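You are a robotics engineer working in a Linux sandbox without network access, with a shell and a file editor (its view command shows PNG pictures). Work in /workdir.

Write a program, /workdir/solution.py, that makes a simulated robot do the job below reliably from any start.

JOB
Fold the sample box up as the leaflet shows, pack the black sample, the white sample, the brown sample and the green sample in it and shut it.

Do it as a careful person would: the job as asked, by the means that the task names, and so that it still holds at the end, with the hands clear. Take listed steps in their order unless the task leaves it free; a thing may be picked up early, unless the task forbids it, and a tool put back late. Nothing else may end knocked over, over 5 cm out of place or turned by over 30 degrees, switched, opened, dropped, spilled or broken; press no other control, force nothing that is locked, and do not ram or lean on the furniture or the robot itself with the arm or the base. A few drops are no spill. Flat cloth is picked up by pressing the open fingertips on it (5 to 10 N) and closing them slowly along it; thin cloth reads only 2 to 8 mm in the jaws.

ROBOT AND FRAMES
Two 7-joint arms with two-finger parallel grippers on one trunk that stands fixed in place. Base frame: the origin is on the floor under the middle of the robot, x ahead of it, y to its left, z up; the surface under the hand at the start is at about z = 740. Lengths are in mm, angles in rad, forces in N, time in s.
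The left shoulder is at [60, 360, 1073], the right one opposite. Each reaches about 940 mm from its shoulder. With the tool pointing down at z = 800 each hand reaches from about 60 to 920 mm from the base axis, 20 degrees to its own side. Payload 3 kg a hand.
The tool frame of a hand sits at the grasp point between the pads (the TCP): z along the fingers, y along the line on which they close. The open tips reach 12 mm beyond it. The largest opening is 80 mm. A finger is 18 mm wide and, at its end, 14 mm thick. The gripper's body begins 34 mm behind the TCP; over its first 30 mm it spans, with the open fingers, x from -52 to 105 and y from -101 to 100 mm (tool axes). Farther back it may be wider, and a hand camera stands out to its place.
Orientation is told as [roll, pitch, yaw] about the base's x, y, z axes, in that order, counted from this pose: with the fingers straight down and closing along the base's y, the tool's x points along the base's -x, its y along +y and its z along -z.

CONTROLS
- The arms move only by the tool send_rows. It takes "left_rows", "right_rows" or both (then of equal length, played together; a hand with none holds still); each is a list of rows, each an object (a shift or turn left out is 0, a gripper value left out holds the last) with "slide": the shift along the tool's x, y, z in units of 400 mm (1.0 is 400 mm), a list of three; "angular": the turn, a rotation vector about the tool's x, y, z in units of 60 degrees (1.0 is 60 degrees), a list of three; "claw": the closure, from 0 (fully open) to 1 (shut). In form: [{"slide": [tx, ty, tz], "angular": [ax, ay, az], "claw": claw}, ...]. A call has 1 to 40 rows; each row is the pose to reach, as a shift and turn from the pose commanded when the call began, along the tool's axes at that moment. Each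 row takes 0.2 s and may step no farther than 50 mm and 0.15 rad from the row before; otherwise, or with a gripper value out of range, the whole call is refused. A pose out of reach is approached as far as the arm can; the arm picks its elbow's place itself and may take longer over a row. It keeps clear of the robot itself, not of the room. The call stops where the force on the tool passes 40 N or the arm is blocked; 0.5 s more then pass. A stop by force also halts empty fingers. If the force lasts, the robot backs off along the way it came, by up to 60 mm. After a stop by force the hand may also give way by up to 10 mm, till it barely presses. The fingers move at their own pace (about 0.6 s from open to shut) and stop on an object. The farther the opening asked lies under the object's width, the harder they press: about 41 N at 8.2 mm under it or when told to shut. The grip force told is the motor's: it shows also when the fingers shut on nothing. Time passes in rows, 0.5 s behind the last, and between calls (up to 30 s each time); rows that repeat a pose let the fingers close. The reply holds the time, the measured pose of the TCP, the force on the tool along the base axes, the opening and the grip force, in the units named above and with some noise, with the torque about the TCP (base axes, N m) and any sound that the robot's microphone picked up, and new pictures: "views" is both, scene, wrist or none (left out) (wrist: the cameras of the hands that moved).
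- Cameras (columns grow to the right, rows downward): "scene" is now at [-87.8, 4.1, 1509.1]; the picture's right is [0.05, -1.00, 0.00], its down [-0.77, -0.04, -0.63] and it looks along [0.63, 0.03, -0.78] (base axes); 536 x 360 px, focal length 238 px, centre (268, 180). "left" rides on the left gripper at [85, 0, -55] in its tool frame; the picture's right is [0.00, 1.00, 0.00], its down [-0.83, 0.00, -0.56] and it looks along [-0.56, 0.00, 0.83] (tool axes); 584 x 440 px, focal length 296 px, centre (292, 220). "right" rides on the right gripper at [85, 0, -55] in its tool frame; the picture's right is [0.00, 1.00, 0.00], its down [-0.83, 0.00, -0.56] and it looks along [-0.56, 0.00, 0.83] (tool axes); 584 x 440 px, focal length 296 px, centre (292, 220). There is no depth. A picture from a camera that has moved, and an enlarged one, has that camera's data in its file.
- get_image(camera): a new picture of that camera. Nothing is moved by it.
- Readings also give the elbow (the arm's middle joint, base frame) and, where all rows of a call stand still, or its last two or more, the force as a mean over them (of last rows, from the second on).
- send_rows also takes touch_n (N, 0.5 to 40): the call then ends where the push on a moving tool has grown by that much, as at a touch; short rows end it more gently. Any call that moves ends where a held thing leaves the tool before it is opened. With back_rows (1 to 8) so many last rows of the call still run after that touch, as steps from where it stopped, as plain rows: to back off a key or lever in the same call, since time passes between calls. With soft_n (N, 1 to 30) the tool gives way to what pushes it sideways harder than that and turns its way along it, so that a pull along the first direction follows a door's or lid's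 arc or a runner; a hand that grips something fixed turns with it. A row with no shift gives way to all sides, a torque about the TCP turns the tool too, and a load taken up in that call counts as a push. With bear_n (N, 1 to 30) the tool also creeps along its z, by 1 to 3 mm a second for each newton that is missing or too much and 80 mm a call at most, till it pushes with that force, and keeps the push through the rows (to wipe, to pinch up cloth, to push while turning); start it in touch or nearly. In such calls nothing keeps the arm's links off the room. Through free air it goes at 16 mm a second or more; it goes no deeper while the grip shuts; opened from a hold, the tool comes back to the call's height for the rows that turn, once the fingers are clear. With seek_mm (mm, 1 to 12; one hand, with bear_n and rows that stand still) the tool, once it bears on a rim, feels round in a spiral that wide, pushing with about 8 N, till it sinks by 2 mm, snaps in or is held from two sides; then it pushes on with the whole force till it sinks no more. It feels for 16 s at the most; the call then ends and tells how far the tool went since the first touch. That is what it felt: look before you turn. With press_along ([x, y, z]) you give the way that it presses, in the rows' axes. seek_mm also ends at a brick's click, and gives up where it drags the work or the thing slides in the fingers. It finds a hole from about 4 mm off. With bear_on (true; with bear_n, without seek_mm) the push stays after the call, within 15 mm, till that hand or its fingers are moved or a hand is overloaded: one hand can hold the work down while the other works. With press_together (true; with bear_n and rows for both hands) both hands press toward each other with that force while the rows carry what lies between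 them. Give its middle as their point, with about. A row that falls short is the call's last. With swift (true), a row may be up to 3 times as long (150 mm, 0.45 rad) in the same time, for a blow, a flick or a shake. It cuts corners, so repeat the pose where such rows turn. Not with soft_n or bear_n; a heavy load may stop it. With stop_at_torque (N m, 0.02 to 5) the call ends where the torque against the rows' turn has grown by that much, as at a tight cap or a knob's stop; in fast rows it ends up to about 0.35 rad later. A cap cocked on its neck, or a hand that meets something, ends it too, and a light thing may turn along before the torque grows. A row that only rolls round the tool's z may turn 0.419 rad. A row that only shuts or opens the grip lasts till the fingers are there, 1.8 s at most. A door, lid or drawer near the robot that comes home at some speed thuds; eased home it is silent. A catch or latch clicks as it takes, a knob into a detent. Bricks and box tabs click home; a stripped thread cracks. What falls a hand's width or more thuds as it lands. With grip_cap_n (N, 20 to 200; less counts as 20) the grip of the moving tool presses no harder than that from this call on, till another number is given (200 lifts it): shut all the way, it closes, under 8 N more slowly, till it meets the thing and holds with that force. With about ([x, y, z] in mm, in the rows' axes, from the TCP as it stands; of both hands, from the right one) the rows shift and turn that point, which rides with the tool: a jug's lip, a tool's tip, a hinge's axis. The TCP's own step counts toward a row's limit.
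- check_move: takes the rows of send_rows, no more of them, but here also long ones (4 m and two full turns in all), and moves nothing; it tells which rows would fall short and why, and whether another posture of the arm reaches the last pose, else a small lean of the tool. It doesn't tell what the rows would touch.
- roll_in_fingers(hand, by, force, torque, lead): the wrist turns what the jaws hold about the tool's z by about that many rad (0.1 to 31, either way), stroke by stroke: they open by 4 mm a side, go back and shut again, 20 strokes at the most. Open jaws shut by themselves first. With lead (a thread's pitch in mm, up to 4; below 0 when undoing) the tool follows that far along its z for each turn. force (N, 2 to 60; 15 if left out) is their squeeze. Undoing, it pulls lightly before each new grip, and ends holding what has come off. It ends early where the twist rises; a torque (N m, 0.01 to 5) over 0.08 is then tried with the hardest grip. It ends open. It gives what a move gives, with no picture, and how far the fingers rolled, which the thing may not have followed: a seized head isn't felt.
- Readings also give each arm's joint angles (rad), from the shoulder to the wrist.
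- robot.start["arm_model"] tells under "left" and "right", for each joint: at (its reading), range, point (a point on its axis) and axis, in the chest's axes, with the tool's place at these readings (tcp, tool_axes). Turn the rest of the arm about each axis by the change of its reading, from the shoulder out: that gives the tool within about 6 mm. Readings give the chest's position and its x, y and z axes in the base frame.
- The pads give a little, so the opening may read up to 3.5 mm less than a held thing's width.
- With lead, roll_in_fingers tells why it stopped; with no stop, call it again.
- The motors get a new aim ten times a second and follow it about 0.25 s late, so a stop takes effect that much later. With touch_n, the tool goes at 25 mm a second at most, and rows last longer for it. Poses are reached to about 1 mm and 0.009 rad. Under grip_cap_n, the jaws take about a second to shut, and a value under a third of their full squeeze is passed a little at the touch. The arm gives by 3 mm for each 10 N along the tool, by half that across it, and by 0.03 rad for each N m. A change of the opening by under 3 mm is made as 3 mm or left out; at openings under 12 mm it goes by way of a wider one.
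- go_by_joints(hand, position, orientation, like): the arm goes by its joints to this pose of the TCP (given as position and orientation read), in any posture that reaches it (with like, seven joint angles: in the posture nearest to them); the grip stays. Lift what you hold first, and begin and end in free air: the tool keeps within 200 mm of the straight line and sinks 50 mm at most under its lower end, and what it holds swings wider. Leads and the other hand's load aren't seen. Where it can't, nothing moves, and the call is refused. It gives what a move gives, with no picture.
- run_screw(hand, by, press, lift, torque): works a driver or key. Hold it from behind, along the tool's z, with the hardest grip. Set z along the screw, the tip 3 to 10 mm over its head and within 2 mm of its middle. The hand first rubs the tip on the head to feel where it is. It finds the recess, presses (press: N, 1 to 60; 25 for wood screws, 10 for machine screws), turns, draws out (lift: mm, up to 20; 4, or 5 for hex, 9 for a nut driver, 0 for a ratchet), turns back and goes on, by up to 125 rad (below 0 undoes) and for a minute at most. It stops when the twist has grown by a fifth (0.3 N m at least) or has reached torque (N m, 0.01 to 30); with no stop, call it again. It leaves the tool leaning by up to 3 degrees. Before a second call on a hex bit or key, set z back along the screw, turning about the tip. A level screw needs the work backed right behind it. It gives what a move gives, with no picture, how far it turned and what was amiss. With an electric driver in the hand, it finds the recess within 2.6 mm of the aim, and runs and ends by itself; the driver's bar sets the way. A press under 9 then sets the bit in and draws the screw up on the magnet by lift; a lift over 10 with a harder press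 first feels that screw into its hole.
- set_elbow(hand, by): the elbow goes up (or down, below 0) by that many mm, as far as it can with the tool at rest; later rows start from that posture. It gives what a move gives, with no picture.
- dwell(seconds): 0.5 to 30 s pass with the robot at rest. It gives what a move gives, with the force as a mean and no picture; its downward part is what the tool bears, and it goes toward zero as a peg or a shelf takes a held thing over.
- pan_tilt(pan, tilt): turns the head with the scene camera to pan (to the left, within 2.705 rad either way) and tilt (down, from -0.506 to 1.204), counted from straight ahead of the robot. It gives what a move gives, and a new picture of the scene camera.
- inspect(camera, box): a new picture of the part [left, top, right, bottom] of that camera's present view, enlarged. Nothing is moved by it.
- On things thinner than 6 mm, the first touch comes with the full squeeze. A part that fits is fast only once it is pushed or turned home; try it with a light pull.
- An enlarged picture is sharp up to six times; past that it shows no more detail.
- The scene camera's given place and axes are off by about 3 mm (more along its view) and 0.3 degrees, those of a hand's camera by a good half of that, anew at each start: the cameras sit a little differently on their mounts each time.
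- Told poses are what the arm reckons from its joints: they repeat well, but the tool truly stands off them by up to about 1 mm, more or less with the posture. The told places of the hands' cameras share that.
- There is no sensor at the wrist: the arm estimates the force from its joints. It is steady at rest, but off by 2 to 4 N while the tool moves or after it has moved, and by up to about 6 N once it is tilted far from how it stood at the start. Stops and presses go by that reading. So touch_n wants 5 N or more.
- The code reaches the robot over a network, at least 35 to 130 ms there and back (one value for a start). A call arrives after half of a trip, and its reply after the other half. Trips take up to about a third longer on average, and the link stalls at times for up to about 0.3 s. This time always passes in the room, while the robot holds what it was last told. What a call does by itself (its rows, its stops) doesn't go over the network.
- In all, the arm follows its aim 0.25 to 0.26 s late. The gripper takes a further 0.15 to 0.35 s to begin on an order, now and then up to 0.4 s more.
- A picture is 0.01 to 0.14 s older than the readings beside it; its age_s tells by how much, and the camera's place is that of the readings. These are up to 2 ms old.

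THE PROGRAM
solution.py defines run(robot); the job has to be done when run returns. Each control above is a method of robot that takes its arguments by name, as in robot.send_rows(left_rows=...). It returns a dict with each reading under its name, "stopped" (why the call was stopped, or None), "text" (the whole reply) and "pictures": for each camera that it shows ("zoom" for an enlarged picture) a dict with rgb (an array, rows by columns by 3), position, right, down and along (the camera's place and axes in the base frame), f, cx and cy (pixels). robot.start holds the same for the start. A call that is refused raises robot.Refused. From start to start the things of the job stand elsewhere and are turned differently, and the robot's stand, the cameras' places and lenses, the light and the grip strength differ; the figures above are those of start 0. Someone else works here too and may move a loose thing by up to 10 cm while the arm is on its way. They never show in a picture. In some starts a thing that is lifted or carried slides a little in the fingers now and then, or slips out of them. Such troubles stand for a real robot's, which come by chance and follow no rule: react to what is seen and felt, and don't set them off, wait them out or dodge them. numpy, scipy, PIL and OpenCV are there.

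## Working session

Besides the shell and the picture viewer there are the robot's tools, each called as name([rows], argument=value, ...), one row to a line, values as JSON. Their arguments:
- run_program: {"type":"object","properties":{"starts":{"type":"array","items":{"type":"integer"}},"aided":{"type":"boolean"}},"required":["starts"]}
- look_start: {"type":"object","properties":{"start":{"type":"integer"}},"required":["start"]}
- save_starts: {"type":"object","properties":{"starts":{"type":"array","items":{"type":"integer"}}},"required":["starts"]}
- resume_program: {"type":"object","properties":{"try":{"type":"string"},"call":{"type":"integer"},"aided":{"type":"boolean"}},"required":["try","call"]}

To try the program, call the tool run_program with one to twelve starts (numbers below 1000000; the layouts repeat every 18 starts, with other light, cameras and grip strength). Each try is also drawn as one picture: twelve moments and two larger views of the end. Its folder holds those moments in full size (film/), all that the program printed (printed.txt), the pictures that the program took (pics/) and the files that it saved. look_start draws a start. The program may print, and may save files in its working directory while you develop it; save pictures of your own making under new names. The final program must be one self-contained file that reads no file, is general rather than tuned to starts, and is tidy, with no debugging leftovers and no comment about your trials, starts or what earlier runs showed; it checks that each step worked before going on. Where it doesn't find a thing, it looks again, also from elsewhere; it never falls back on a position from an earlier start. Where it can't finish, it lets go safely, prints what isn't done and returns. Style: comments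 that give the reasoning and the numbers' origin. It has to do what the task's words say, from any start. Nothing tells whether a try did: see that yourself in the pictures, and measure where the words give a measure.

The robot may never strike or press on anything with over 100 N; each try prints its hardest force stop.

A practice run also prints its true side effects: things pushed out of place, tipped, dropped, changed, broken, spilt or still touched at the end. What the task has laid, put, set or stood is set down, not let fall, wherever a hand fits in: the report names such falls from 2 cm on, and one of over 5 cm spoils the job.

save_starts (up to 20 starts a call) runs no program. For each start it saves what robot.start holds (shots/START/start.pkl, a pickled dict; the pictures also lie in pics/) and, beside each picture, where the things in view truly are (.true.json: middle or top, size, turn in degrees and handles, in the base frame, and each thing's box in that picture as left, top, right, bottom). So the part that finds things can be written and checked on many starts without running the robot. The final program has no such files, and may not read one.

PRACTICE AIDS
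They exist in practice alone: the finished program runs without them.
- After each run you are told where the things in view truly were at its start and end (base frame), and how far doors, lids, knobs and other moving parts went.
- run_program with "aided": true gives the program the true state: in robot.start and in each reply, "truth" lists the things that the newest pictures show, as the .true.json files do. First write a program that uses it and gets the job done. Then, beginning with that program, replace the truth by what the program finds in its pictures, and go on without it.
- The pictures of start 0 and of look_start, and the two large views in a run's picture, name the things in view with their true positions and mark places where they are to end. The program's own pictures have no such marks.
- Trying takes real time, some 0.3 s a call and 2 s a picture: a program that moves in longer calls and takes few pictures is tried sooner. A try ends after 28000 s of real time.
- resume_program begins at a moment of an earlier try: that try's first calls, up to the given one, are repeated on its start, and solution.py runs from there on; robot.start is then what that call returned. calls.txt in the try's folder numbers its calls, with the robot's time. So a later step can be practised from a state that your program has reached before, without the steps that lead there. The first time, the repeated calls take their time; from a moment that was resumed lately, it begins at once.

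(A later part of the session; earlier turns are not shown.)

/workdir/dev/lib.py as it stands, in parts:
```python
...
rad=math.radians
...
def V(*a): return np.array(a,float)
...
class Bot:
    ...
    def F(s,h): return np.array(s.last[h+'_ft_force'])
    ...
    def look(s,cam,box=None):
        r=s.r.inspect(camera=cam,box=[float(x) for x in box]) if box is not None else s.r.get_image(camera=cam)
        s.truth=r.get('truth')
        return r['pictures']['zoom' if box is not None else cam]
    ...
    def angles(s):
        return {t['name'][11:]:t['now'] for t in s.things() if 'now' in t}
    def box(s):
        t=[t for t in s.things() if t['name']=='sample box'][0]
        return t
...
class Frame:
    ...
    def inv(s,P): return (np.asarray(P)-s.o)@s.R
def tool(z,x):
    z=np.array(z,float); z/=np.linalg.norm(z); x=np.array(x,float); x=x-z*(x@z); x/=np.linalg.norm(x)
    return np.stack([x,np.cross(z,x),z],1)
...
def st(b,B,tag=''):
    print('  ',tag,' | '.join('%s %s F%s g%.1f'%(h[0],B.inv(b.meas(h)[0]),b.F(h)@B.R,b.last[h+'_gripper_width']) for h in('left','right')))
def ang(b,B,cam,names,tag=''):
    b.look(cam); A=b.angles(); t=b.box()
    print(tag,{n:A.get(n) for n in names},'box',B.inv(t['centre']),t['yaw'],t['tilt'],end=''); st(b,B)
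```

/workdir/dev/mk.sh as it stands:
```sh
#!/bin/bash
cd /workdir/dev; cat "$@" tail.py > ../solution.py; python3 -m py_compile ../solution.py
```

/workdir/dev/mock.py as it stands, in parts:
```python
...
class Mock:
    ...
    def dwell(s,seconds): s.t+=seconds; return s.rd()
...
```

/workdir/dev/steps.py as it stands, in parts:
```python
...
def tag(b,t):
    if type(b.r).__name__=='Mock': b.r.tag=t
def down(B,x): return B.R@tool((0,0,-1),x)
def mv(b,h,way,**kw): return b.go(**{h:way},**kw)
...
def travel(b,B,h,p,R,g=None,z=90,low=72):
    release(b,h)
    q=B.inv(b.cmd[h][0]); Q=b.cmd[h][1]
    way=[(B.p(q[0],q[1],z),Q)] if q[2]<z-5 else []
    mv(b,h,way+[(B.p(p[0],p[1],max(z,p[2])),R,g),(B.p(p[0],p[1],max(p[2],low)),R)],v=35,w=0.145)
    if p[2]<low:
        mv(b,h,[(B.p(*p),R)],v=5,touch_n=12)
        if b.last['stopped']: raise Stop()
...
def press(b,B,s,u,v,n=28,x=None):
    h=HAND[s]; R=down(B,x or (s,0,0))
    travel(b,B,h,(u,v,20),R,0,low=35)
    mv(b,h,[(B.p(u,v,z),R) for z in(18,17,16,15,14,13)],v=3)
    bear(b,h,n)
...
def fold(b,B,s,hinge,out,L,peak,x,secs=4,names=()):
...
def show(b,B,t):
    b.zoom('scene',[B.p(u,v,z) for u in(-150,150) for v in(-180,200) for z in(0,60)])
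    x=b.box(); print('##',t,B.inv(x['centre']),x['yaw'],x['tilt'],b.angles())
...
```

View /workdir/pics/a.png

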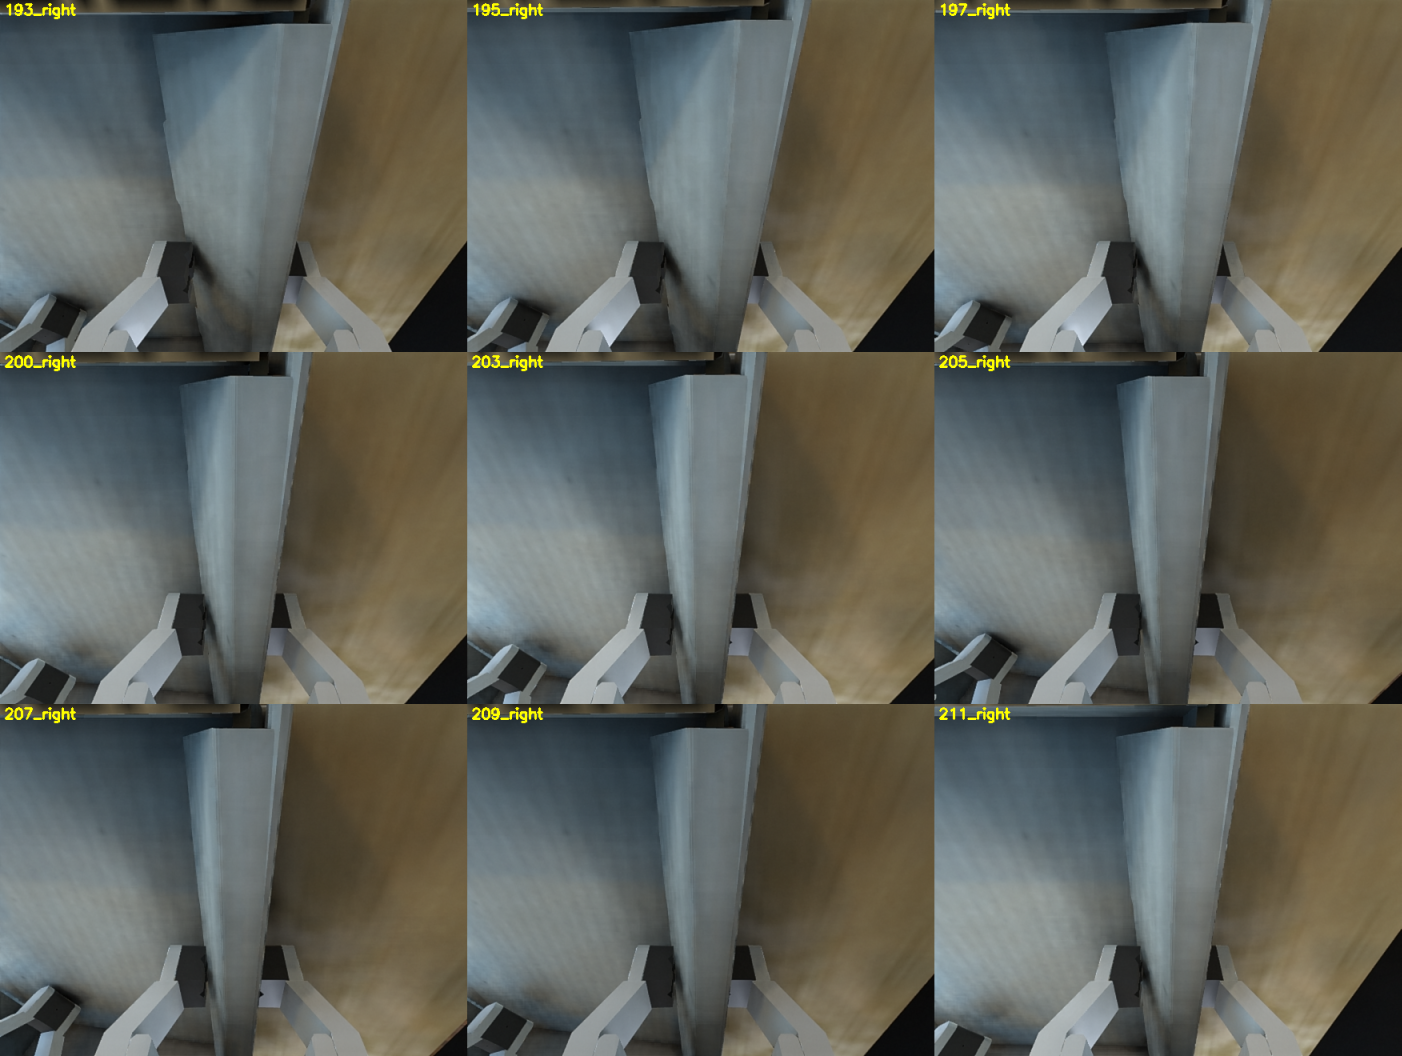

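View /workdir/runs/045_start16/film.png

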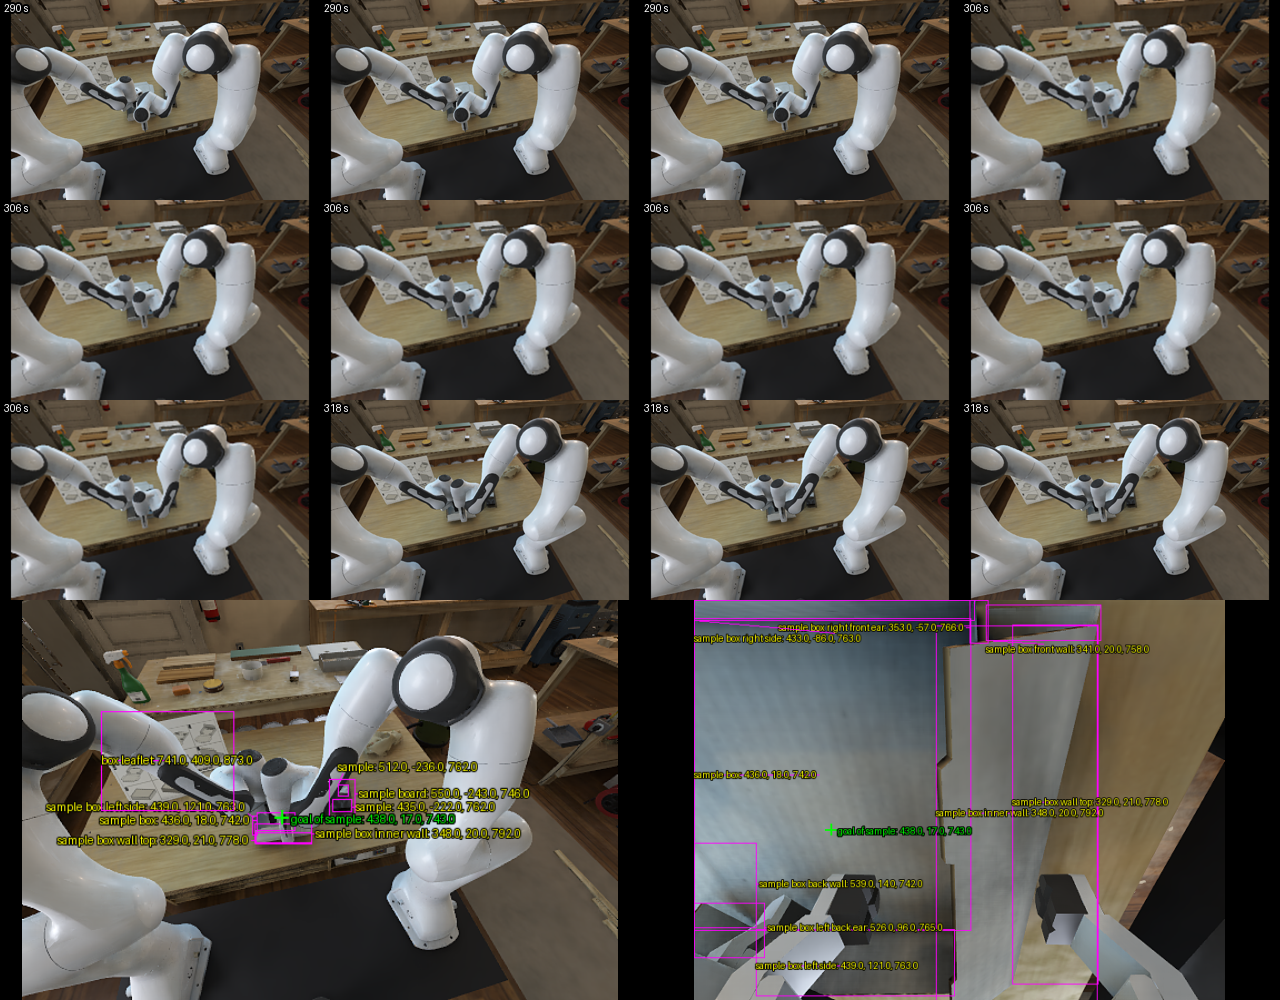

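```bash
cd /workdir && for r in 040 041 042 043; do echo == $r; cat runs/$r*/printed.txt | tail -22; done; tail -25 runs/043*/solution.py
```

```text
== 040
   seat 87.5 [89.4  0.8] 6.5
0.6000000000000192 -1.4030919524114012
A36 [25.4, 10.5, 9.1, 84.4, 84.2, 87.6, 84.7] [0.9 2.  1. ] -92.0 [ 0.5 -5.1  0.1]
rest [8.8, 1.3, 1.4, 84.4, 84.2, 87.6, 84.7] [0.9 2.  1. ] -92.0 [-0.4  0.7 -0.1]
18,36 [26.7, 10.6, 9.3, 84.4, 84.2, 87.6, 84.7] [0.9 2.  1. ] -92.0 [ 1.2 -5.9  0.4]
18,72 [22.6, 51.4, 14.1, 84.4, 84.2, 87.6, 84.7] [0.9 2.  1. ] -92.0 [-1.8 -2.5  3.4]
50,72 [54.2, 53.7, 10.1, 84.4, 84.2, 87.6, 84.7] [0.9 2.  1. ] -92.0 [-0.2 -0.2  1.2]
73,72 [76.3, 55.3, 9.7, 84.4, 83.5, 87.6, 87.2] [0.9 2.  1. ] -92.0 [-2.8 -1.1  2.1]
88,72 [90.9, 54.4, 8.7, 84.4, 83.5, 95.3, 96.4] [0.9 2.  1. ] -92.0 [-1.7 -1.6  4.7]
88,85 [90.6, 65.2, 9.8, 85.0, 84.5, 96.8, 97.8] [0.9 2.  1. ] -92.0 [-0.7  3.9  6.8]
88,100 [89.6, 76.5, 10.2, 86.4, 86.3, 97.0, 97.4] [1.9 2.1 1. ] -92.0 [-2.2  1.5  9.3]
88,120 [89.3, 98.0, 13.4, 90.3, 90.3, 92.2, 92.2] [1.9 2.1 1. ] -92.0 [ 0.5  1.7 10.1]
88,135 [89.8, 98.3, 35.4, 90.3, 90.3, 91.7, 91.6] [1.9 2.1 1. ] -92.0 [-0.8  3.1 11.1]
88,150 [89.8, 98.1, 50.4, 90.3, 90.3, 90.7, 90.5] [1.9 2.1 1. ] -92.0 [0.5 1.5 8.7]
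low [89.8, 98.1, 57.5, 90.3, 90.3, 89.8, 89.6] [1.9 2.1 1. ] -92.0 [ 3.3  1.7 21.8]
14 [89.2, 95.6, 61.8, 89.9, 89.9, 89.5, 89.5] [1.9 2.1 1. ] -92.0 [ 2.8  4.3 19.6]
10 [88.5, 94.6, 64.3, 89.8, 89.8, 89.5, 89.5] [1.9 2.1 1. ] -92.0 [-0.7  8.1 18.8]
6 [88.5, 93.8, 65.3, 89.7, 89.7, 89.5, 89.5] [1.9 2.1 1. ] -92.0 [-1.  11.3 18.2]
STOPPED stopped in row 3 (left hand): the force on the tool passed its limit at 52 N (the readings are from after the stop); the commanded pose is now the measured one
stop
== 041
88,130 [89.7, 97.8, 37.4, 90.3, 90.3, 91.5, 91.4] [1.9 2.1 1. ] -92.0 [-1.1 -3.5  4.3]
tip [87.6, 96.9, 32.8, 90.0, 90.0, 89.6, 89.5] [1.9 2.1 1. ] -92.0 [0.8 1.2 2.7]
STOPPED stopped in row 3 (right hand): the held thing left the tool; the commanded pose is now the measured one
low [87.6, 95.9, 36.8, 89.9, 89.9, 89.4, 89.4] [1.9 2.1 1. ] -92.0 [-1.9  4.7  0. ]
stop
== 042
88,130 [89.7, 97.8, 37.4, 90.3, 90.3, 91.5, 91.4] [1.9 2.1 1. ] -92.0 [-1.1 -3.5  4.3]
tip [87.6, 96.9, 32.8, 90.0, 90.0, 89.6, 89.5] [1.9 2.1 1. ] -92.0 [0.8 1.2 2.7]
STOPPED stopped in row 3 (right hand): the held thing left the tool; the commanded pose is now the measured one
low [87.5, 95.7, 36.5, 89.9, 89.9, 89.4, 89.4] [1.9 2.1 1. ] -92.0 [-2.2  4.8  0.1]
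low [87.5, 95.7, 35.9, 89.9, 89.9, 89.4, 89.4] [1.9 2.1 1. ] -92.0 [-0.1  4.5 -0.9]
    l [-53.2  42.6  14.6] F[-2.5  0.1 28.4] g0.0 | r [ 18.5 -62.2  17.1] F[-0.1  4.5 -0.9] g40.3
32 [87.3, 93.4, 39.7, 89.8, 89.8, 89.4, 89.4] [ 1. -1.  4.] -92.0 [ 0.4  0.4 -0.7]
38.9 22.0
26 [87.3, 92.6, 40.9, 89.8, 89.8, 89.4, 89.4] [ 1.2 -5.   4. ] -92.0 [ 1.   2.3 -0.5]
38.9 21.7
20 [87.2, 91.9, 41.7, 89.8, 89.8, 89.4, 89.4] [ 1.3 -8.   4. ] -92.0 [-0.4 -0.2 -0.3]
38.5 21.6
15 [87.0, 90.8, 43.3, 89.8, 89.8, 89.4, 89.4] [  1.3 -10.    4. ] -92.0 [-0.2  0.2 -0.3]
38.5 20.4
11 [86.9, 90.0, 44.4, 89.8, 89.8, 89.4, 89.4] [  0.4 -12.    4. ] -92.0 [0.1 0.3 1.1]
38.5 20.0
7 [86.8, 89.3, 45.4, 89.8, 89.8, 89.4, 89.4] [  0.5 -14.    4. ] -92.0 [0.8 1.9 0.8]
38.1 19.9
out [84.1, 78.2, 54.7, 89.4, 89.7, 89.2, 89.2] [  5.7 -18.8  37. ] -91.0 [ -3.    7.  -12.1]
== 043
88,130 [89.7, 98.2, 24.1, 90.3, 90.3, 91.3, 91.2] [1.9 2.1 1. ] -92.0 [-0.9  0.6  7.3]
tip [90.1, 97.9, 29.7, 90.3, 90.3, 90.5, 90.1] [1.9 2.1 1. ] -92.0 [-0.2  0.9  5. ]
33 [90.5, 98.4, 38.0, 90.3, 90.3, 89.9, 89.9] [1.9 2.1 1. ] -92.0 [0.1 1.  6.8]
32.9 1.5
29 [90.5, 98.3, 45.9, 90.3, 90.3, 90.0, 90.0] [1.9 2.1 1. ] -92.0 [0.2 4.  4.7]
29.6 2.3
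25 [90.5, 98.2, 53.8, 90.3, 90.3, 89.9, 89.9] [1.9 2.1 1. ] -92.0 [-0.2  3.   5.7]
25.2 1.9
21 [90.2, 97.3, 58.0, 90.3, 90.3, 89.7, 89.7] [2.  1.1 1. ] -92.0 [-1.   1.1  3.4]
23.3 9.6
17 [89.0, 96.2, 61.1, 90.0, 90.0, 89.5, 89.5] [2.  0.1 1. ] -92.0 [1.3 1.7 3.4]
21.8 18.6
13 [89.3, 91.9, 67.1, 89.3, 89.3, 89.5, 89.5] [ 2.1 -1.9  2. ] -92.0 [-0.4  2.4  3.2]
20.7 24.0
9 [89.2, 90.1, 69.8, 89.1, 89.1, 89.5, 89.5] [ 2.1 -2.9  1. ] -92.0 [0.  2.2 4.8]
20.4 22.8
5 [89.3, 87.2, 74.1, 88.9, 88.9, 89.5, 89.5] [ 2.2 -4.9  1. ] -92.0 [0.  2.2 2.6]
20.0 19.5
out [84.4, 77.3, 52.3, 88.8, 88.8, 89.1, 89.1] [  2.5 -12.9  20. ] -92.0 [-0.9 -0.  -1.9]
        push([outer((93,8)),tip(8,5),tip(13,14),tip(17,25),tip(18,36)],'18,36')
        push([tip(18,48),tip(18,60),tip(18,72)],'18,72')
        push([outer(chain(a,72,36),t) for a,t in((26,8),(34,16),(42,24),(50,32))],'50,72')
        push([outer(chain(a,72,35),35) for a in(58,66,73)],'73,72')
    if phase<3:
        push([front((x,z),35) for x,z in((8,40),(5,39),(2.5,38))],'88,72')
        push([front((2.5,32),35)],'88,85')
        push([front((2.5,26),35)],'88,100')
        push([front((2.2,20),30,28)],'88,120',hold=2)
    else: b.cmd[h]=front((2.2,20),30,28)[:2]
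    push([front((2.2,19),20,31)],'88,130',hold=1)
    push([front((2.2,19.5),10,34),front((2.2,21.5),0,37)],'tip',hold=1)
    for g,z in((33,16.8),(29,13.5),(25,12.2)):
        push([front((2.2,z),0,g)],g,hold=2); print(b.last['right_gripper_width'],b.last['right_finger_force'])
    release(b,'left')
    for g in(21,17,13,9,5):
        mv(b,h,[front((2,12.5),0,g)],v=6,hold=2,grip_cap_n=25,touch_n=25); A(g); print(b.last['right_gripper_width'],b.last['right_finger_force'])
    mv(b,h,[front((14,12.5),0,30)],hold=2); mv(b,h,[front((14,60),0,30)],v=20); A('out')
def run(robot):
    b=Bot(robot); B=Frame(429,19,-92); b.bearing={'left':28}
    roll(b,B,phase=3,z0=0.6,dx=-1.4)
_run=run
def run(robot):
    try: _run(robot)
    except Stop: print('stop')
```

```bash
cd /workdir && cat > /tmp/c.py <<'E'
import numpy as np
e=lambda a:np.array([np.cos(np.radians(a)),np.sin(np.radians(a))])
for S in [(89.8,98.1,50.4),(89.8,98.1,57.5),(89.2,95.6,61.8),(88.5,94.6,64.3),(88.5,93.8,65.3),None,(90.5,98.2,53.8),(90.2,97.3,58),(89,96.2,61.1),(89.3,91.9,67.1),(89.2,90.1,69.8),(89.3,87.2,74.1),None,(88.7,97.7,57),(88.5,96.8,61),(88.5,96.4,61.6),(88.5,94.4,64.4),(88.5,92.5,67.3),(89.8,88.1,71.9),(90.7,84.7,75.7),(86.9,78.2,64.6)]:
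    if S is None: print(); continue
    A,B,C=S; h=np.array([0,1.5])+43*e(A)+7*e(A+B); t=h+44*e(A+B+C)
    print(S,'sum %.1f'%(A+B+C),'Chinge',h.round(2),'tab',t.round(2),'corner',(t+1.5*e(A+B+C+90)).round(2),'edge corner',(h+40.8*e(A+B+C)+1.5*e(A+B+C+90)).round(2))
E
python3 /tmp/c.py
```

```text
(89.8, 98.1, 50.4) sum 238.3 Chinge [-6.78 43.54] tab [-29.9   6.1] corner [-28.63   5.31] edge corner [-26.95   8.04]
(89.8, 98.1, 57.5) sum 245.4 Chinge [-6.78 43.54] tab [-25.1    3.53] corner [-23.74   2.91] edge corner [-22.4    5.82]
(89.2, 95.6, 61.8) sum 246.6 Chinge [-6.38 43.91] tab [-23.85   3.53] corner [-22.47   2.93] edge corner [-21.2    5.87]
(88.5, 94.6, 64.3) sum 247.4 Chinge [-5.86 44.11] tab [-22.77   3.49] corner [-21.39   2.91] edge corner [-20.16   5.86]
(88.5, 93.8, 65.3) sum 247.6 Chinge [-5.87 44.2 ] tab [-22.64   3.52] corner [-21.25   2.95] edge corner [-20.03   5.91]

(90.5, 98.2, 53.8) sum 242.5 Chinge [-7.29 43.44] tab [-27.61   4.41] corner [-26.28   3.72] edge corner [-24.8    6.56]
(90.2, 97.3, 58) sum 245.5 Chinge [-7.09 43.59] tab [-25.34   3.55] corner [-23.97   2.93] edge corner [-22.64   5.84]
(89, 96.2, 61.1) sum 246.3 Chinge [-6.22 43.86] tab [-23.91   3.57] corner [-22.53   2.97] edge corner [-21.25   5.9 ]
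(89.3, 91.9, 67.1) sum 248.3 Chinge [-6.47 44.35] tab [-22.74   3.47] corner [-21.35   2.91] edge corner [-20.17   5.89]
(89.2, 90.1, 69.8) sum 249.1 Chinge [-6.4  44.58] tab [-22.1    3.48] corner [-20.69   2.94] edge corner [-19.55   5.93]
(89.3, 87.2, 74.1) sum 250.6 Chinge [-6.46 44.92] tab [-21.08   3.42] corner [-19.66   2.92] edge corner [-18.6    5.94]

(88.7, 97.7, 57) sum 243.4 Chinge [-5.98 43.71] tab [-25.68   4.37] corner [-24.34   3.69] edge corner [-22.91   6.56]
(88.5, 96.8, 61) sum 246.3 Chinge [-5.84 43.84] tab [-23.53   3.55] corner [-22.16   2.95] edge corner [-20.87   5.88]
(88.5, 96.4, 61.6) sum 246.5 Chinge [-5.85 43.89] tab [-23.39   3.54] corner [-22.02   2.94] edge corner [-20.74   5.87]
(88.5, 94.4, 64.4) sum 247.3 Chinge [-5.87 44.13] tab [-22.85   3.54] corner [-21.46   2.96] edge corner [-20.23   5.91]
(88.5, 92.5, 67.3) sum 248.3 Chinge [-5.87 44.36] tab [-22.14   3.48] corner [-20.75   2.93] edge corner [-19.57   5.9 ]
(89.8, 88.1, 71.9) sum 249.8 Chinge [-6.85 44.76] tab [-22.04   3.46] corner [-20.63   2.94] edge corner [-19.53   5.95]
(90.7, 84.7, 75.7) sum 251.1 Chinge [-7.5  45.06] tab [-21.76   3.43] corner [-20.34   2.94] edge corner [-19.3    5.97]
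(86.9, 78.2, 64.6) sum 229.7 Chinge [-4.44 46.24] tab [-32.9   12.68] corner [-31.75  11.71] edge corner [-29.68  14.15]
```

```bash
cd /workdir && tail -36 runs/045*/calls.txt | cut -c1-150
```

```text
146 288.6 s send_rows
147 288.7 s get_image
148 290.1 s send_rows
149 290.1 s get_image
150 291.9 s send_rows
151 291.9 s get_image
152 294.1 s send_rows
153 294.2 s get_image
154 295.9 s send_rows
155 297.4 s send_rows
156 298.5 s send_rows
157 299.4 s send_rows
158 299.5 s get_image
159 300.7 s send_rows
160 300.8 s get_image
161 302.0 s send_rows
162 302.1 s get_image
163 303.4 s send_rows
164 304.6 s send_rows
165 304.7 s get_image
166 305.9 s send_rows
167 306.0 s get_image
168 307.2 s send_rows
169 307.3 s get_image
170 308.5 s send_rows
171 308.6 s get_image
172 310.5 s send_rows
173 310.6 s get_image
174 311.8 s send_rows
175 311.9 s get_image
176 313.1 s send_rows
177 313.1 s get_image
178 315.8 s send_rows
179 315.9 s get_image
180 317.5 s send_rows
181 317.6 s get_image
```

```bash
cd /workdir/dev && cat > e10.py <<'E'
def run(robot):
    b=Bot(robot); B=Frame(429,19,-92); h='right'
    N=['front wall','wall top','inner wall','left side','right side','left front ear','right front ear']
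    def A(t):
        b.look('right'); a=b.angles(); x=b.box(); print(t,[a.get(n) for n in N],B.inv(x['centre']),x['yaw'],b.F(h)@B.R,b.last['right_gripper_width'],b.last['right_finger_force'])
    p,R=b.cmd[h]; st(b,B)
    for i in range(4):
        mv(b,h,[(p,R,0)],hold=3); A(i)
    b.r.dwell(seconds=5); A('dw')
    mv(b,h,[(p,R,30)],hold=3); A('open')
E
./mk.sh lib.py steps.py e10.py
```

```text
(no output)
```

resume_program(try="045_start16", call=163, aided=true)

```text
start 16: the program ran to its end; ended at 318 s after 12 calls; force stops 0; side effects: none; picture: runs/046_start16/film.png
truly, at the start (base frame, mm): sample box middle [426.0, 20.0, 741.0], turned -92.0 degrees; sample middle [435.0, -222.0, 762.0], turned -98.0 degrees; sample box inside top [428.0, 20.0, 743.0], turned -92.0 degrees; sample middle [512.0, -236.0, 762.0], turned -105.0 degrees; sample middle [589.0, -250.0, 762.0], turned -103.0 degrees; sample middle [665.0, -265.0, 762.0], turned -96.0 degrees; sample board middle [550.0, -243.0, 746.0], turned -101.0 degrees; sample box left lid wing middle [634.0, 127.0, 741.0], turned to 0.0 degrees (shut 90.0, open 0.0); sample box lid middle [627.0, 14.0, 741.0], turned to 0.0 degrees (shut 90.0, open 0.0); sample box lid flap middle [721.0, 11.0, 741.0], turned to 0.0 degrees (shut 90.0, open 0.0); sample box left back ear middle [532.0, 140.0, 741.0], turned to 0.0 degrees (shut 90.0, open 0.0); sample box right side middle [422.0, -103.0, 741.0], turned to 0.0 degrees (shut 90.0, open 0.0); sample box back wall middle [529.0, 17.0, 741.0], turned to -0.0 degrees (shut 90.0, open 0.0); sample box right front ear middle [317.0, -99.0, 741.0], turned to -0.0 degrees (shut 90.0, open 0.0); box leaflet middle [741.0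, 409.0, 873.0], turned -82.0 degrees; sample box right back ear middle [525.0, -106.0, 741.0], turned to 0.0 degrees (shut 90.0, open 0.0)
truly, at the end (base frame, mm): sample box middle [436.0, 17.0, 742.0], turned -92.0 degrees; sample middle [435.0, -222.0, 762.0], turned -98.0 degrees; sample box inside top [438.0, 17.0, 743.0], turned -92.0 degrees; sample box inner wall middle [362.0, 19.0, 766.0], turned to 108.1 degrees (shut 90.0, open 0.0); sample box front wall middle [354.0, 20.0, 763.0], turned to 89.7 degrees (shut 90.0, open 0.0); sample box wall top middle [358.0, 20.0, 786.0], turned to 70.0 degrees (shut 90.0, open 0.0); sample box left side middle [439.0, 119.0, 763.0], turned to 88.2 degrees (shut 90.0, open 0.0); sample box right front ear middle [355.0, -55.0, 764.0], turned to 89.6 degrees (shut 90.0, open 0.0); sample box left back ear middle [526.0, 94.0, 764.0], turned to 67.6 degrees (shut 90.0, open 0.0); sample box left front ear middle [360.0, 95.0, 764.0], turned to 89.6 degrees (shut 90.0, open 0.0); sample box back wall middle [539.0, 14.0, 742.0], turned to -0.1 degrees (shut 90.0, open 0.0); sample box right side middle [433.0, -85.0, 763.0], turned to 88.2 degrees (shut 90.0, open 0.0); sample box lid middle [637.0, 10.0, 741.0], turned to 0.0 degrees (shut 90.0, open 0.0); sample box right lid wing middle [637.0, -103.0, 742.0], turned to 0.0 degrees (shut 90.0, open 0.0); sample box lid flap middle [731.0, 7.0, 742.0], turned to 0.0 degrees (shut 90.0, open 0.0); sample board middle [550.0, -243.0, 746.0], turned -101.0 degrees
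truly, parts that move: sample box left lid wing turns from 90 (shut) to 0 (open) degrees: 0 at the start, 0 to 0 on the way, 0 at the end; sample box lid turns from 90 (shut) to 0 (open) degrees: 0 at the start, 0 to 0.1 on the way, 0 at the end; sample box lid flap turns from 90 (shut) to 0 (open) degrees: 0 at the start, 0 to 0 on the way, 0 at the end; sample box left back ear turns from 90 (shut) to 0 (open) degrees: 0 at the start, 0 to 67.8 on the way, 67.6 at the end; sample box right side turns from 90 (shut) to 0 (open) degrees: 0 at the start, 0 to 90.3 on the way, 88.2 at the end; sample box back wall turns from 90 (shut) to 0 (open) degrees: -0 at the start, -0.1 to -0 on the way, -0.1 at the end; sample box right front ear turns from 90 (shut) to 0 (open) degrees: -0 at the start, -0 to 92.2 on the way, 89.6 at the end; sample box right back ear turns from 90 (shut) to 0 (open) degrees: 0 at the start, 0 to 71.1 on the way, 71.1 at the end
    l [-55.   40.   25.7] F[ 0.7 -0.2  0.3] g0.0 | r [ 17.9 -69.9  25.2] F[0.7 0.8 4.2] g25.5
0 [90.1, 82.7, 79.6, 88.8, 88.8, 89.7, 89.7] [0.9 3.  1. ] -92.0 [0.7 0.4 4.8] 19.2 27.0
1 [90.2, 81.8, 81.0, 88.8, 88.8, 89.7, 89.7] [0.9 3.  1. ] -92.0 [0.4 0.3 4.6] 18.9 26.7
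2 [90.3, 81.0, 82.2, 88.8, 88.8, 89.8, 89.8] [0.9 3.  1. ] -92.0 [ 0.4 -0.2  4.7] 18.9 25.1
3 [90.3, 80.2, 83.3, 88.7, 88.7, 89.8, 89.8] [0.9 3.  1. ] -92.0 [ 0.5 -0.2  4.9] 18.5 24.4
dw [89.9, 71.2, 109.0, 88.2, 88.2, 89.6, 89.6] [1.7 8.1 2. ] -92.0 [ 0.5 -0.2  4.9] 18.5 24.4
open [89.7, 70.0, 108.1, 88.2, 88.2, 89.6, 89.6] [1.8 7.1 2. ] -92.0 [-0.   1.   0.1] 30.3 0.0
```

```bash
cd /workdir/dev && cat > e10.py <<'E'
def run(robot):
    b=Bot(robot); B=Frame(429,19,-92); h='right'; u=18; dx=-1.4; z0=0.6
    N=['front wall','wall top','inner wall','left side','right side','left front ear','right front ear']
    def A(t):
        b.look('right'); a=b.angles(); x=b.box(); print(t,[a.get(n) for n in N],B.inv(x['centre']),x['yaw'],b.F(h)@B.R,b.F('left')@B.R,b.last['right_gripper_width'],b.last['right_finger_force'])
    def pose(P,off,tau,g):
        zt=V(-np.sin(rad(tau)),-np.cos(rad(tau))); yf=V(np.cos(rad(tau)),-np.sin(rad(tau)))
        c=V(*P)-12*zt+off*yf
        return (B.p(u,-81.5-dx-c[0],c[1]+z0),B.R@tool((0,-zt[0],zt[1]),(1,0,0)),g)
    front=lambda P,tau=0,g=0:pose(P,-g/2,tau,g)
    p,R=b.cmd['left']; mv(b,'left',[(B.p(-55,40,15.6),R)],v=4); st(b,B)
    for i in range(3):
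        for t in(4,8,4,0):
            g=max(b.last['right_gripper_width']-2,10)
            mv(b,h,[front((2,12),t,g)[:2]+(0,)],w=0.04,hold=0); A(t)
        if b.last['right_gripper_width']<12: break
    g=b.last['right_gripper_width']
    for t in(-4,-8):
        mv(b,h,[front((2,12),t,g)[:2]+(0,)],w=0.04,hold=0); A(t)
    mv(b,h,[front((2,12),0,g)[:2]+(30,)],hold=3); A('open')
E
./mk.sh lib.py steps.py e10.py
```

```text
(no output)
```

resume_program(try="045_start16", call=163, aided=true)

```text
start 16: the program ran to its end; ended at 320 s after 23 calls; force stops 0; side effects: none; picture: runs/047_start16/film.png
truly, at the start (base frame, mm): sample box middle [426.0, 20.0, 741.0], turned -92.0 degrees; sample middle [435.0, -222.0, 762.0], turned -98.0 degrees; sample box inside top [428.0, 20.0, 743.0], turned -92.0 degrees; sample middle [512.0, -236.0, 762.0], turned -105.0 degrees; sample middle [589.0, -250.0, 762.0], turned -103.0 degrees; sample middle [665.0, -265.0, 762.0], turned -96.0 degrees; sample board middle [550.0, -243.0, 746.0], turned -101.0 degrees; sample box left lid wing middle [634.0, 127.0, 741.0], turned to 0.0 degrees (shut 90.0, open 0.0); sample box lid middle [627.0, 14.0, 741.0], turned to 0.0 degrees (shut 90.0, open 0.0); sample box lid flap middle [721.0, 11.0, 741.0], turned to 0.0 degrees (shut 90.0, open 0.0); sample box left back ear middle [532.0, 140.0, 741.0], turned to 0.0 degrees (shut 90.0, open 0.0); sample box right side middle [422.0, -103.0, 741.0], turned to 0.0 degrees (shut 90.0, open 0.0); sample box back wall middle [529.0, 17.0, 741.0], turned to -0.0 degrees (shut 90.0, open 0.0); sample box right front ear middle [317.0, -99.0, 741.0], turned to -0.0 degrees (shut 90.0, open 0.0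); box leaflet middle [741.0, 409.0, 873.0], turned -82.0 degrees; sample box right back ear middle [525.0, -106.0, 741.0], turned to 0.0 degrees (shut 90.0, open 0.0)
truly, at the end (base frame, mm): sample box middle [431.0, 17.0, 742.0], turned -92.0 degrees; sample middle [435.0, -222.0, 762.0], turned -98.0 degrees; sample box inside top [433.0, 17.0, 743.0], turned -92.0 degrees; sample box front wall middle [349.0, 21.0, 763.0], turned to 89.4 degrees (shut 90.0, open 0.0); sample box inner wall middle [356.0, 20.0, 765.0], turned to 98.9 degrees (shut 90.0, open 0.0); sample box wall top middle [353.0, 20.0, 785.0], turned to 80.0 degrees (shut 90.0, open 0.0); sample box left back ear middle [522.0, 93.0, 763.0], turned to 67.7 degrees (shut 90.0, open 0.0); sample box right front ear middle [350.0, -54.0, 764.0], turned to 89.5 degrees (shut 90.0, open 0.0); sample box left side middle [435.0, 119.0, 763.0], turned to 88.7 degrees (shut 90.0, open 0.0); sample box back wall middle [534.0, 13.0, 742.0], turned to -0.0 degrees (shut 90.0, open 0.0); sample box right side middle [427.0, -85.0, 763.0], turned to 88.7 degrees (shut 90.0, open 0.0); sample box lid middle [632.0, 9.0, 741.0], turned to 0.0 degrees (shut 90.0, open 0.0); sample box right lid wing middle [630.0, -105.0, 742.0], turned to 0.0 degrees (shut 90.0, open 0.0); sample box lid flap middle [726.0, 5.0, 741.0], turned to 0.0 degrees (shut 90.0, open 0.0); sample board middle [550.0, -243.0, 746.0], turned -101.0 degrees; box leaflet middle [741.0, 409.0, 873.0], turned -82.0 degrees
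truly, parts that move: sample box left lid wing turns from 90 (shut) to 0 (open) degrees: 0 at the start, 0 to 0 on the way, 0 at the end; sample box lid turns from 90 (shut) to 0 (open) degrees: 0 at the start, -0.3 to 0 on the way, 0 at the end; sample box lid flap turns from 90 (shut) to 0 (open) degrees: 0 at the start, 0 to 0 on the way, 0 at the end; sample box left back ear turns from 90 (shut) to 0 (open) degrees: 0 at the start, 0 to 67.8 on the way, 67.7 at the end; sample box right side turns from 90 (shut) to 0 (open) degrees: 0 at the start, 0 to 90.1 on the way, 88.7 at the end; sample box back wall turns from 90 (shut) to 0 (open) degrees: -0 at the start, -1.1 to 0.2 on the way, -0 at the end; sample box right front ear turns from 90 (shut) to 0 (open) degrees: -0 at the start, -0 to 90.6 on the way, 89.5 at the end; sample box right back ear turns from 90 (shut) to 0 (open) degrees: 0 at the start, 0 to 0 on the way, 0 at the end
    l [-54.7  39.8  16. ] F[ 0.8 -0.2  2.6] g0.0 | r [ 17.9 -69.9  25.2] F[1.  0.3 5. ] g25.5
4 [88.5, 90.2, 70.7, 90.0, 90.0, None, 89.5] [1.9 3.1 2. ] -92.0 [-0.8  0.4  1.7] [0.6 0.  2.4] 20.0 28.0
8 [88.6, 76.9, 91.7, 89.9, 89.8, None, 89.5] [1.9 3.1 2. ] -92.0 [0.9 1.4 0.2] [ 0.6 -0.1  2.5] 15.2 25.4
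4 [88.7, 76.5, 92.5, 89.9, 89.8, None, 89.5] [2.  0.1 1. ] -92.0 [0.  1.9 2. ] [ 0.5 -0.2  2.5] 14.8 24.7
0 [89.9, 73.1, 96.5, 88.1, 88.1, None, 90.6] [2.  0.1 1. ] -92.0 [0.4 0.8 3.1] [0.6 0.  2.4] 14.8 24.2
4 [89.5, 70.5, 105.8, 88.0, 88.0, None, 89.7] [2.  1.1 2. ] -92.0 [ 1.4 -2.6  8. ] [ 0.5 -0.1  2.5] 10.7 30.2
8 [89.9, 70.2, 109.9, 88.1, 88.1, None, 89.6] [2.  1.1 3. ] -92.0 [-1.5  3.3  3. ] [ 0.2 -1.1  6.2] 10.4 29.1
4 [89.7, 74.7, 105.6, 88.3, 88.3, None, 89.6] [2.  1.1 3. ] -92.0 [0.8 0.7 5.7] [ 0.7 -0.7  4.1] 9.6 26.9
0 [89.8, 78.1, 102.3, 88.5, 88.5, None, 89.6] [2.  1.1 1. ] -92.0 [0.4 0.4 7.6] [ 0.  -0.1  1.3] 9.2 26.5
   >> 315.9 heard: click, click
-4 [90.6, 79.7, 100.8, 88.7, 88.7, None, 90.0] [2.  1.1 1. ] -92.0 [ 0.9 -2.1  4.9] [ 0.  -0.1  1.4] 9.6 27.2
-8 [90.6, 80.4, 100.2, 88.7, 88.7, None, 90.0] [1.9 2.1 2. ] -92.0 [ 0.  -1.4  5.1] [-0.9  0.1  0.9] 10.4 29.8
open [89.4, 80.0, 98.9, 88.7, 88.7, None, 89.5] [1.9 2.1 2. ] -92.0 [0.5 0.4 0.1] [-0.6 -0.6  1.4] 30.0 0.0
```

```bash
cd /workdir/dev && cat mock.py; tail -3 ../runs/047*/calls.txt; cat arm.py | head -60
```

```text
from arm import *
import sys
class Mock:
    class Refused(Exception): pass
    def __init__(s,n,box=None):
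        s.start=pickle.load(open('/workdir/shots/%d/start.pkl'%n,'rb'))
        s.start['truth']=json.load(open('/workdir/shots/%d/pics/000_scene.true.json'%n))['things']
        if box:
            t=[t for t in s.start['truth'] if t['name']=='sample box'][0]; t['centre'][:2]=box[:2]; t['yaw']=box[2]
        s.q={h:np.array(s.start[h+'_joint angles']) for h in('left','right')}
        s.p={h:(V(*s.start[h+'_position']),Rot.from_euler('xyz',s.start[h+'_orientation']).as_matrix()@R0) for h in s.q}
        s.g={'left':80,'right':80}; s.t=0; s.n=0; s.log=[]; s.tag=''
    def rd(s):
        d={'stopped':None,'text':'','t':s.t,'truth':s.start['truth'],'pictures':dict(s.start['pictures'],zoom=s.start['pictures']['scene'])}
        for h in s.q:
            d[h+'_position']=s.p[h][0]; d[h+'_orientation']=Rot.from_matrix(s.p[h][1]@R0).as_euler('xyz'); d[h+'_ft_force']=[0,0,0]; d[h+'_gripper_width']=s.g[h]; d[h+'_joint angles']=s.q[h]
        return d
    def send_rows(s,left_rows=None,right_rows=None,**kw):
        W={h:r for h,r in(('left',left_rows),('right',right_rows)) if r}; P0=dict(s.p); s.n+=1
        for i in range(len(next(iter(W.values())))):
            err=0
            for h in W:
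                r=W[h][i]; p,R=P0[h]
                s.p[h]=(p+R@V(*r['slide'])*400,R@Rot.from_rotvec(V(*r['angular'])*np.pi/3).as_matrix())
                s.q[h],e=ik(h,*s.p[h],s.q[h],12); err=max(err,e)
                if 'claw' in r: s.g[h]=80*(1-r['claw'])
            lim,jl=min((min(s.q[h][j]-AM[h]['range'][j][0],AM[h]['range'][j][1]-s.q[h][j]),h[0]+str(j+1)) for h in W for j in range(7))
            s.t+=.2; s.log.append((s.tag,s.n,*clear(s.q['left'],s.q['right']),err,lim,jl))
        s.t+=.6
        return s.rd()
    def go_by_joints(s,hand,position,orientation,like=None):
        p=V(*position); R=Rot.from_euler('xyz',orientation).as_matrix()@R0
        s.q[hand],e=ik(hand,p,R,like if like is not None else s.q[hand]); s.p[hand]=(p,R); s.t+=3
        return s.rd()
    def dwell(s,seconds): s.t+=seconds; return s.rd()
    def get_image(s,**k): return s.rd()
    inspect=get_image
    def report(s):
        out=[]
        for tg in dict.fromkeys(l[0] for l in s.log):
            L=[l for l in s.log if l[0]==tg]; m=min(L,key=lambda l:l[2]); e=max(l[4] for l in L); lim=min(l[5:7] for l in L)
            out.append('%s:%.0f'%(tg,m[2])+('(%d,%d)'%m[3] if m[2]<15 else '')+(' REACH%.0f'%(e*300) if e>0.005 else '')+(' LIM%.2f%s'%lim if lim[0]<0.1 else ''))
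        from post import swivel
        return 't=%.0f sw=%.0f,%.0f '%(s.t,swivel('left',s.q['left']),swivel('right',s.q['right']))+' '.join(out)
if __name__=='__main__':
    import runpy,io,contextlib
    for a in sys.argv[1:]:
        m=Mock(int(a)) if ',' not in a else Mock(13,[float(x) for x in a.split(',')])
        with contextlib.redirect_stdout(io.StringIO()): runpy.run_path('/workdir/solution.py')['run'](m)
        print(a,m.report())
184 317.0 s get_image
185 319.5 s send_rows
186 319.6 s get_image
from lib import *
import pickle
S0=pickle.load(open('/workdir/shots/0/start.pkl','rb'))
AM=S0['arm_model']; CH=V(0,0,1073)
def fk(h,q):
    m=AM[h]; R=np.eye(3); t=np.zeros(3); P=[];A=[];T=[]
    for i in range(7):
        p=V(*m['point'][i]); a=V(*m['axis'][i]); a/=np.linalg.norm(a)
        P.append(R@p+t+CH); A.append(R@a)
        Q=Rot.from_rotvec(a*(q[i]-m['at'][i])).as_matrix()
        t=t+R@(p-Q@p); R=R@Q; T.append((R,t))
    return R@V(*m['tcp'])+t+CH, R@np.array(m['tool_axes']).T, np.array(P), np.array(A)
def ik(h,p,R,q0,n=60):
    q=np.array(q0,float); lo,hi=np.array(AM[h]['range']).T
    for _ in range(n):
        x,Q,P,A=fk(h,q)
        e=np.r_[(p-x)/300,Rot.from_matrix(R@Q.T).as_rotvec()]
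        if np.linalg.norm(e)<1e-4: break
        e*=min(1,0.25/np.linalg.norm(e))
        J=np.vstack([np.cross(A,x-P).T/300,A.T])
        q=np.clip(q+J.T@np.linalg.solve(J@J.T+1e-4*np.eye(6),e),lo,hi)
    return q,np.linalg.norm(e)
def spheres(h,q):
    x,Q,P,A=fk(h,q); out=[]
    def seg(a,b,r,n=4):
        for t in np.linspace(0,1,n): out.append(np.r_[a+(b-a)*t,r])
    w=P[5]; a6=A[5]; fa=(P[5]-P[3]); fa/=np.linalg.norm(fa)
    a5=A[4]*np.sign(A[4]@fa)
    inw=-a6 if h=='left' else a6
    z=Q[:,2]
    seg(P[3],w-a5*230,58); seg(w-a5*230,w-a5*150+inw*65,48); seg(w-a5*140+inw*80,w+inw*92,42,5)
    seg(w-inw*5,w+inw*62,50)
    c7=x-z*210.4
    seg(c7-z*35,c7+z*55,46)
    seg(w,c7,46)
    T=lambda *a: x+Q@V(*a)
    for sg in(1,-1): seg(T(0,0,-130),T(0,sg*70,-128),24)
    for zz in(-54,-80): seg(T(0,-80,zz),T(0,80,zz),22,8)
    seg(T(-38,0,-55),T(-38,0,-77),18,2)
    seg(T(30,0,-95),T(70,0,-72),10); seg(T(88,0,-58),T(88,0,-58),23,1)
    seg(T(0,0,0),T(0,0,-25),22,2)
    return np.array(out)
def clear(ql,qr):
    a=spheres('left',ql); c=spheres('right',qr)
    d=np.linalg.norm(a[:,None,:3]-c[None,:,:3],axis=-1)-a[:,None,3]-c[None,:,3]
    return d.min(),np.unravel_index(d.argmin(),d.shape)
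```

```bash
cd /workdir/dev && cat > e11.py <<'E'
def run(robot):
    b=Bot(robot); B=Frame(431,17,-92)
    p,R=b.cmd['right']; mv(b,'right',[(p+V(0,0,50),R)],v=10)
    travel(b,B,'right',(200,-60,110),down(B,(1,0,0)),0,z=90)
    tag(b,'Rw'); press(b,B,-1,-65,235); fold(b,B,1,(97.3,205),(1,0),35.2,158,(0,-1,0),15,['right lid wing']); ang(b,B,'right',['right lid wing'])
    tag(b,'Lw'); press(b,B,1,60,235); fold(b,B,-1,(-97.3,205),(-1,0),35.2,158,(0,-1,0),15,['left lid wing']); ang(b,B,'left',['left lid wing'])
    tag(b,'fl'); press(b,B,-1,-60,170); fold(b,B,1,(50,277.3),(0,1),35.2,162,(1,0,0),25,['lid flap']); ang(b,B,'right',['lid flap'])
    travel(b,B,'right',(220,100,110),down(B,(1,0,0)),0,z=90)
    travel(b,B,'left',(-200,0,110),down(B,(-1,0,0)),0,z=90)
    show(b,B,'end')
E
./mk.sh lib.py steps.py e11.py; cat > /tmp/m.py <<'E'
E
sed 's/^    p,R=b.cmd.*$/    home(b,35)/' e11.py > /tmp/e.py; ./mk.sh lib.py steps.py /tmp/e.py; python3 mock.py 16; ./mk.sh lib.py steps.py e11.py
```

```text
16 t=161 sw=34,36 :327 Rw:7(49,40) Lw:3(33,49) fl:25
```

```bash
cd /workdir/dev && sed -i 's/-65,235/-78,255/; s/1,60,235/1,74,255/; s/97.3,205/97.3,195/' e11.py && sed 's/^    p,R=b.cmd.*$/    home(b,35)/' e11.py > /tmp/e.py; ./mk.sh lib.py steps.py /tmp/e.py; python3 mock.py 16; ./mk.sh lib.py steps.py e11.py
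```

```text
16 t=161 sw=35,36 :327 Rw:37 Lw:35 fl:25
```

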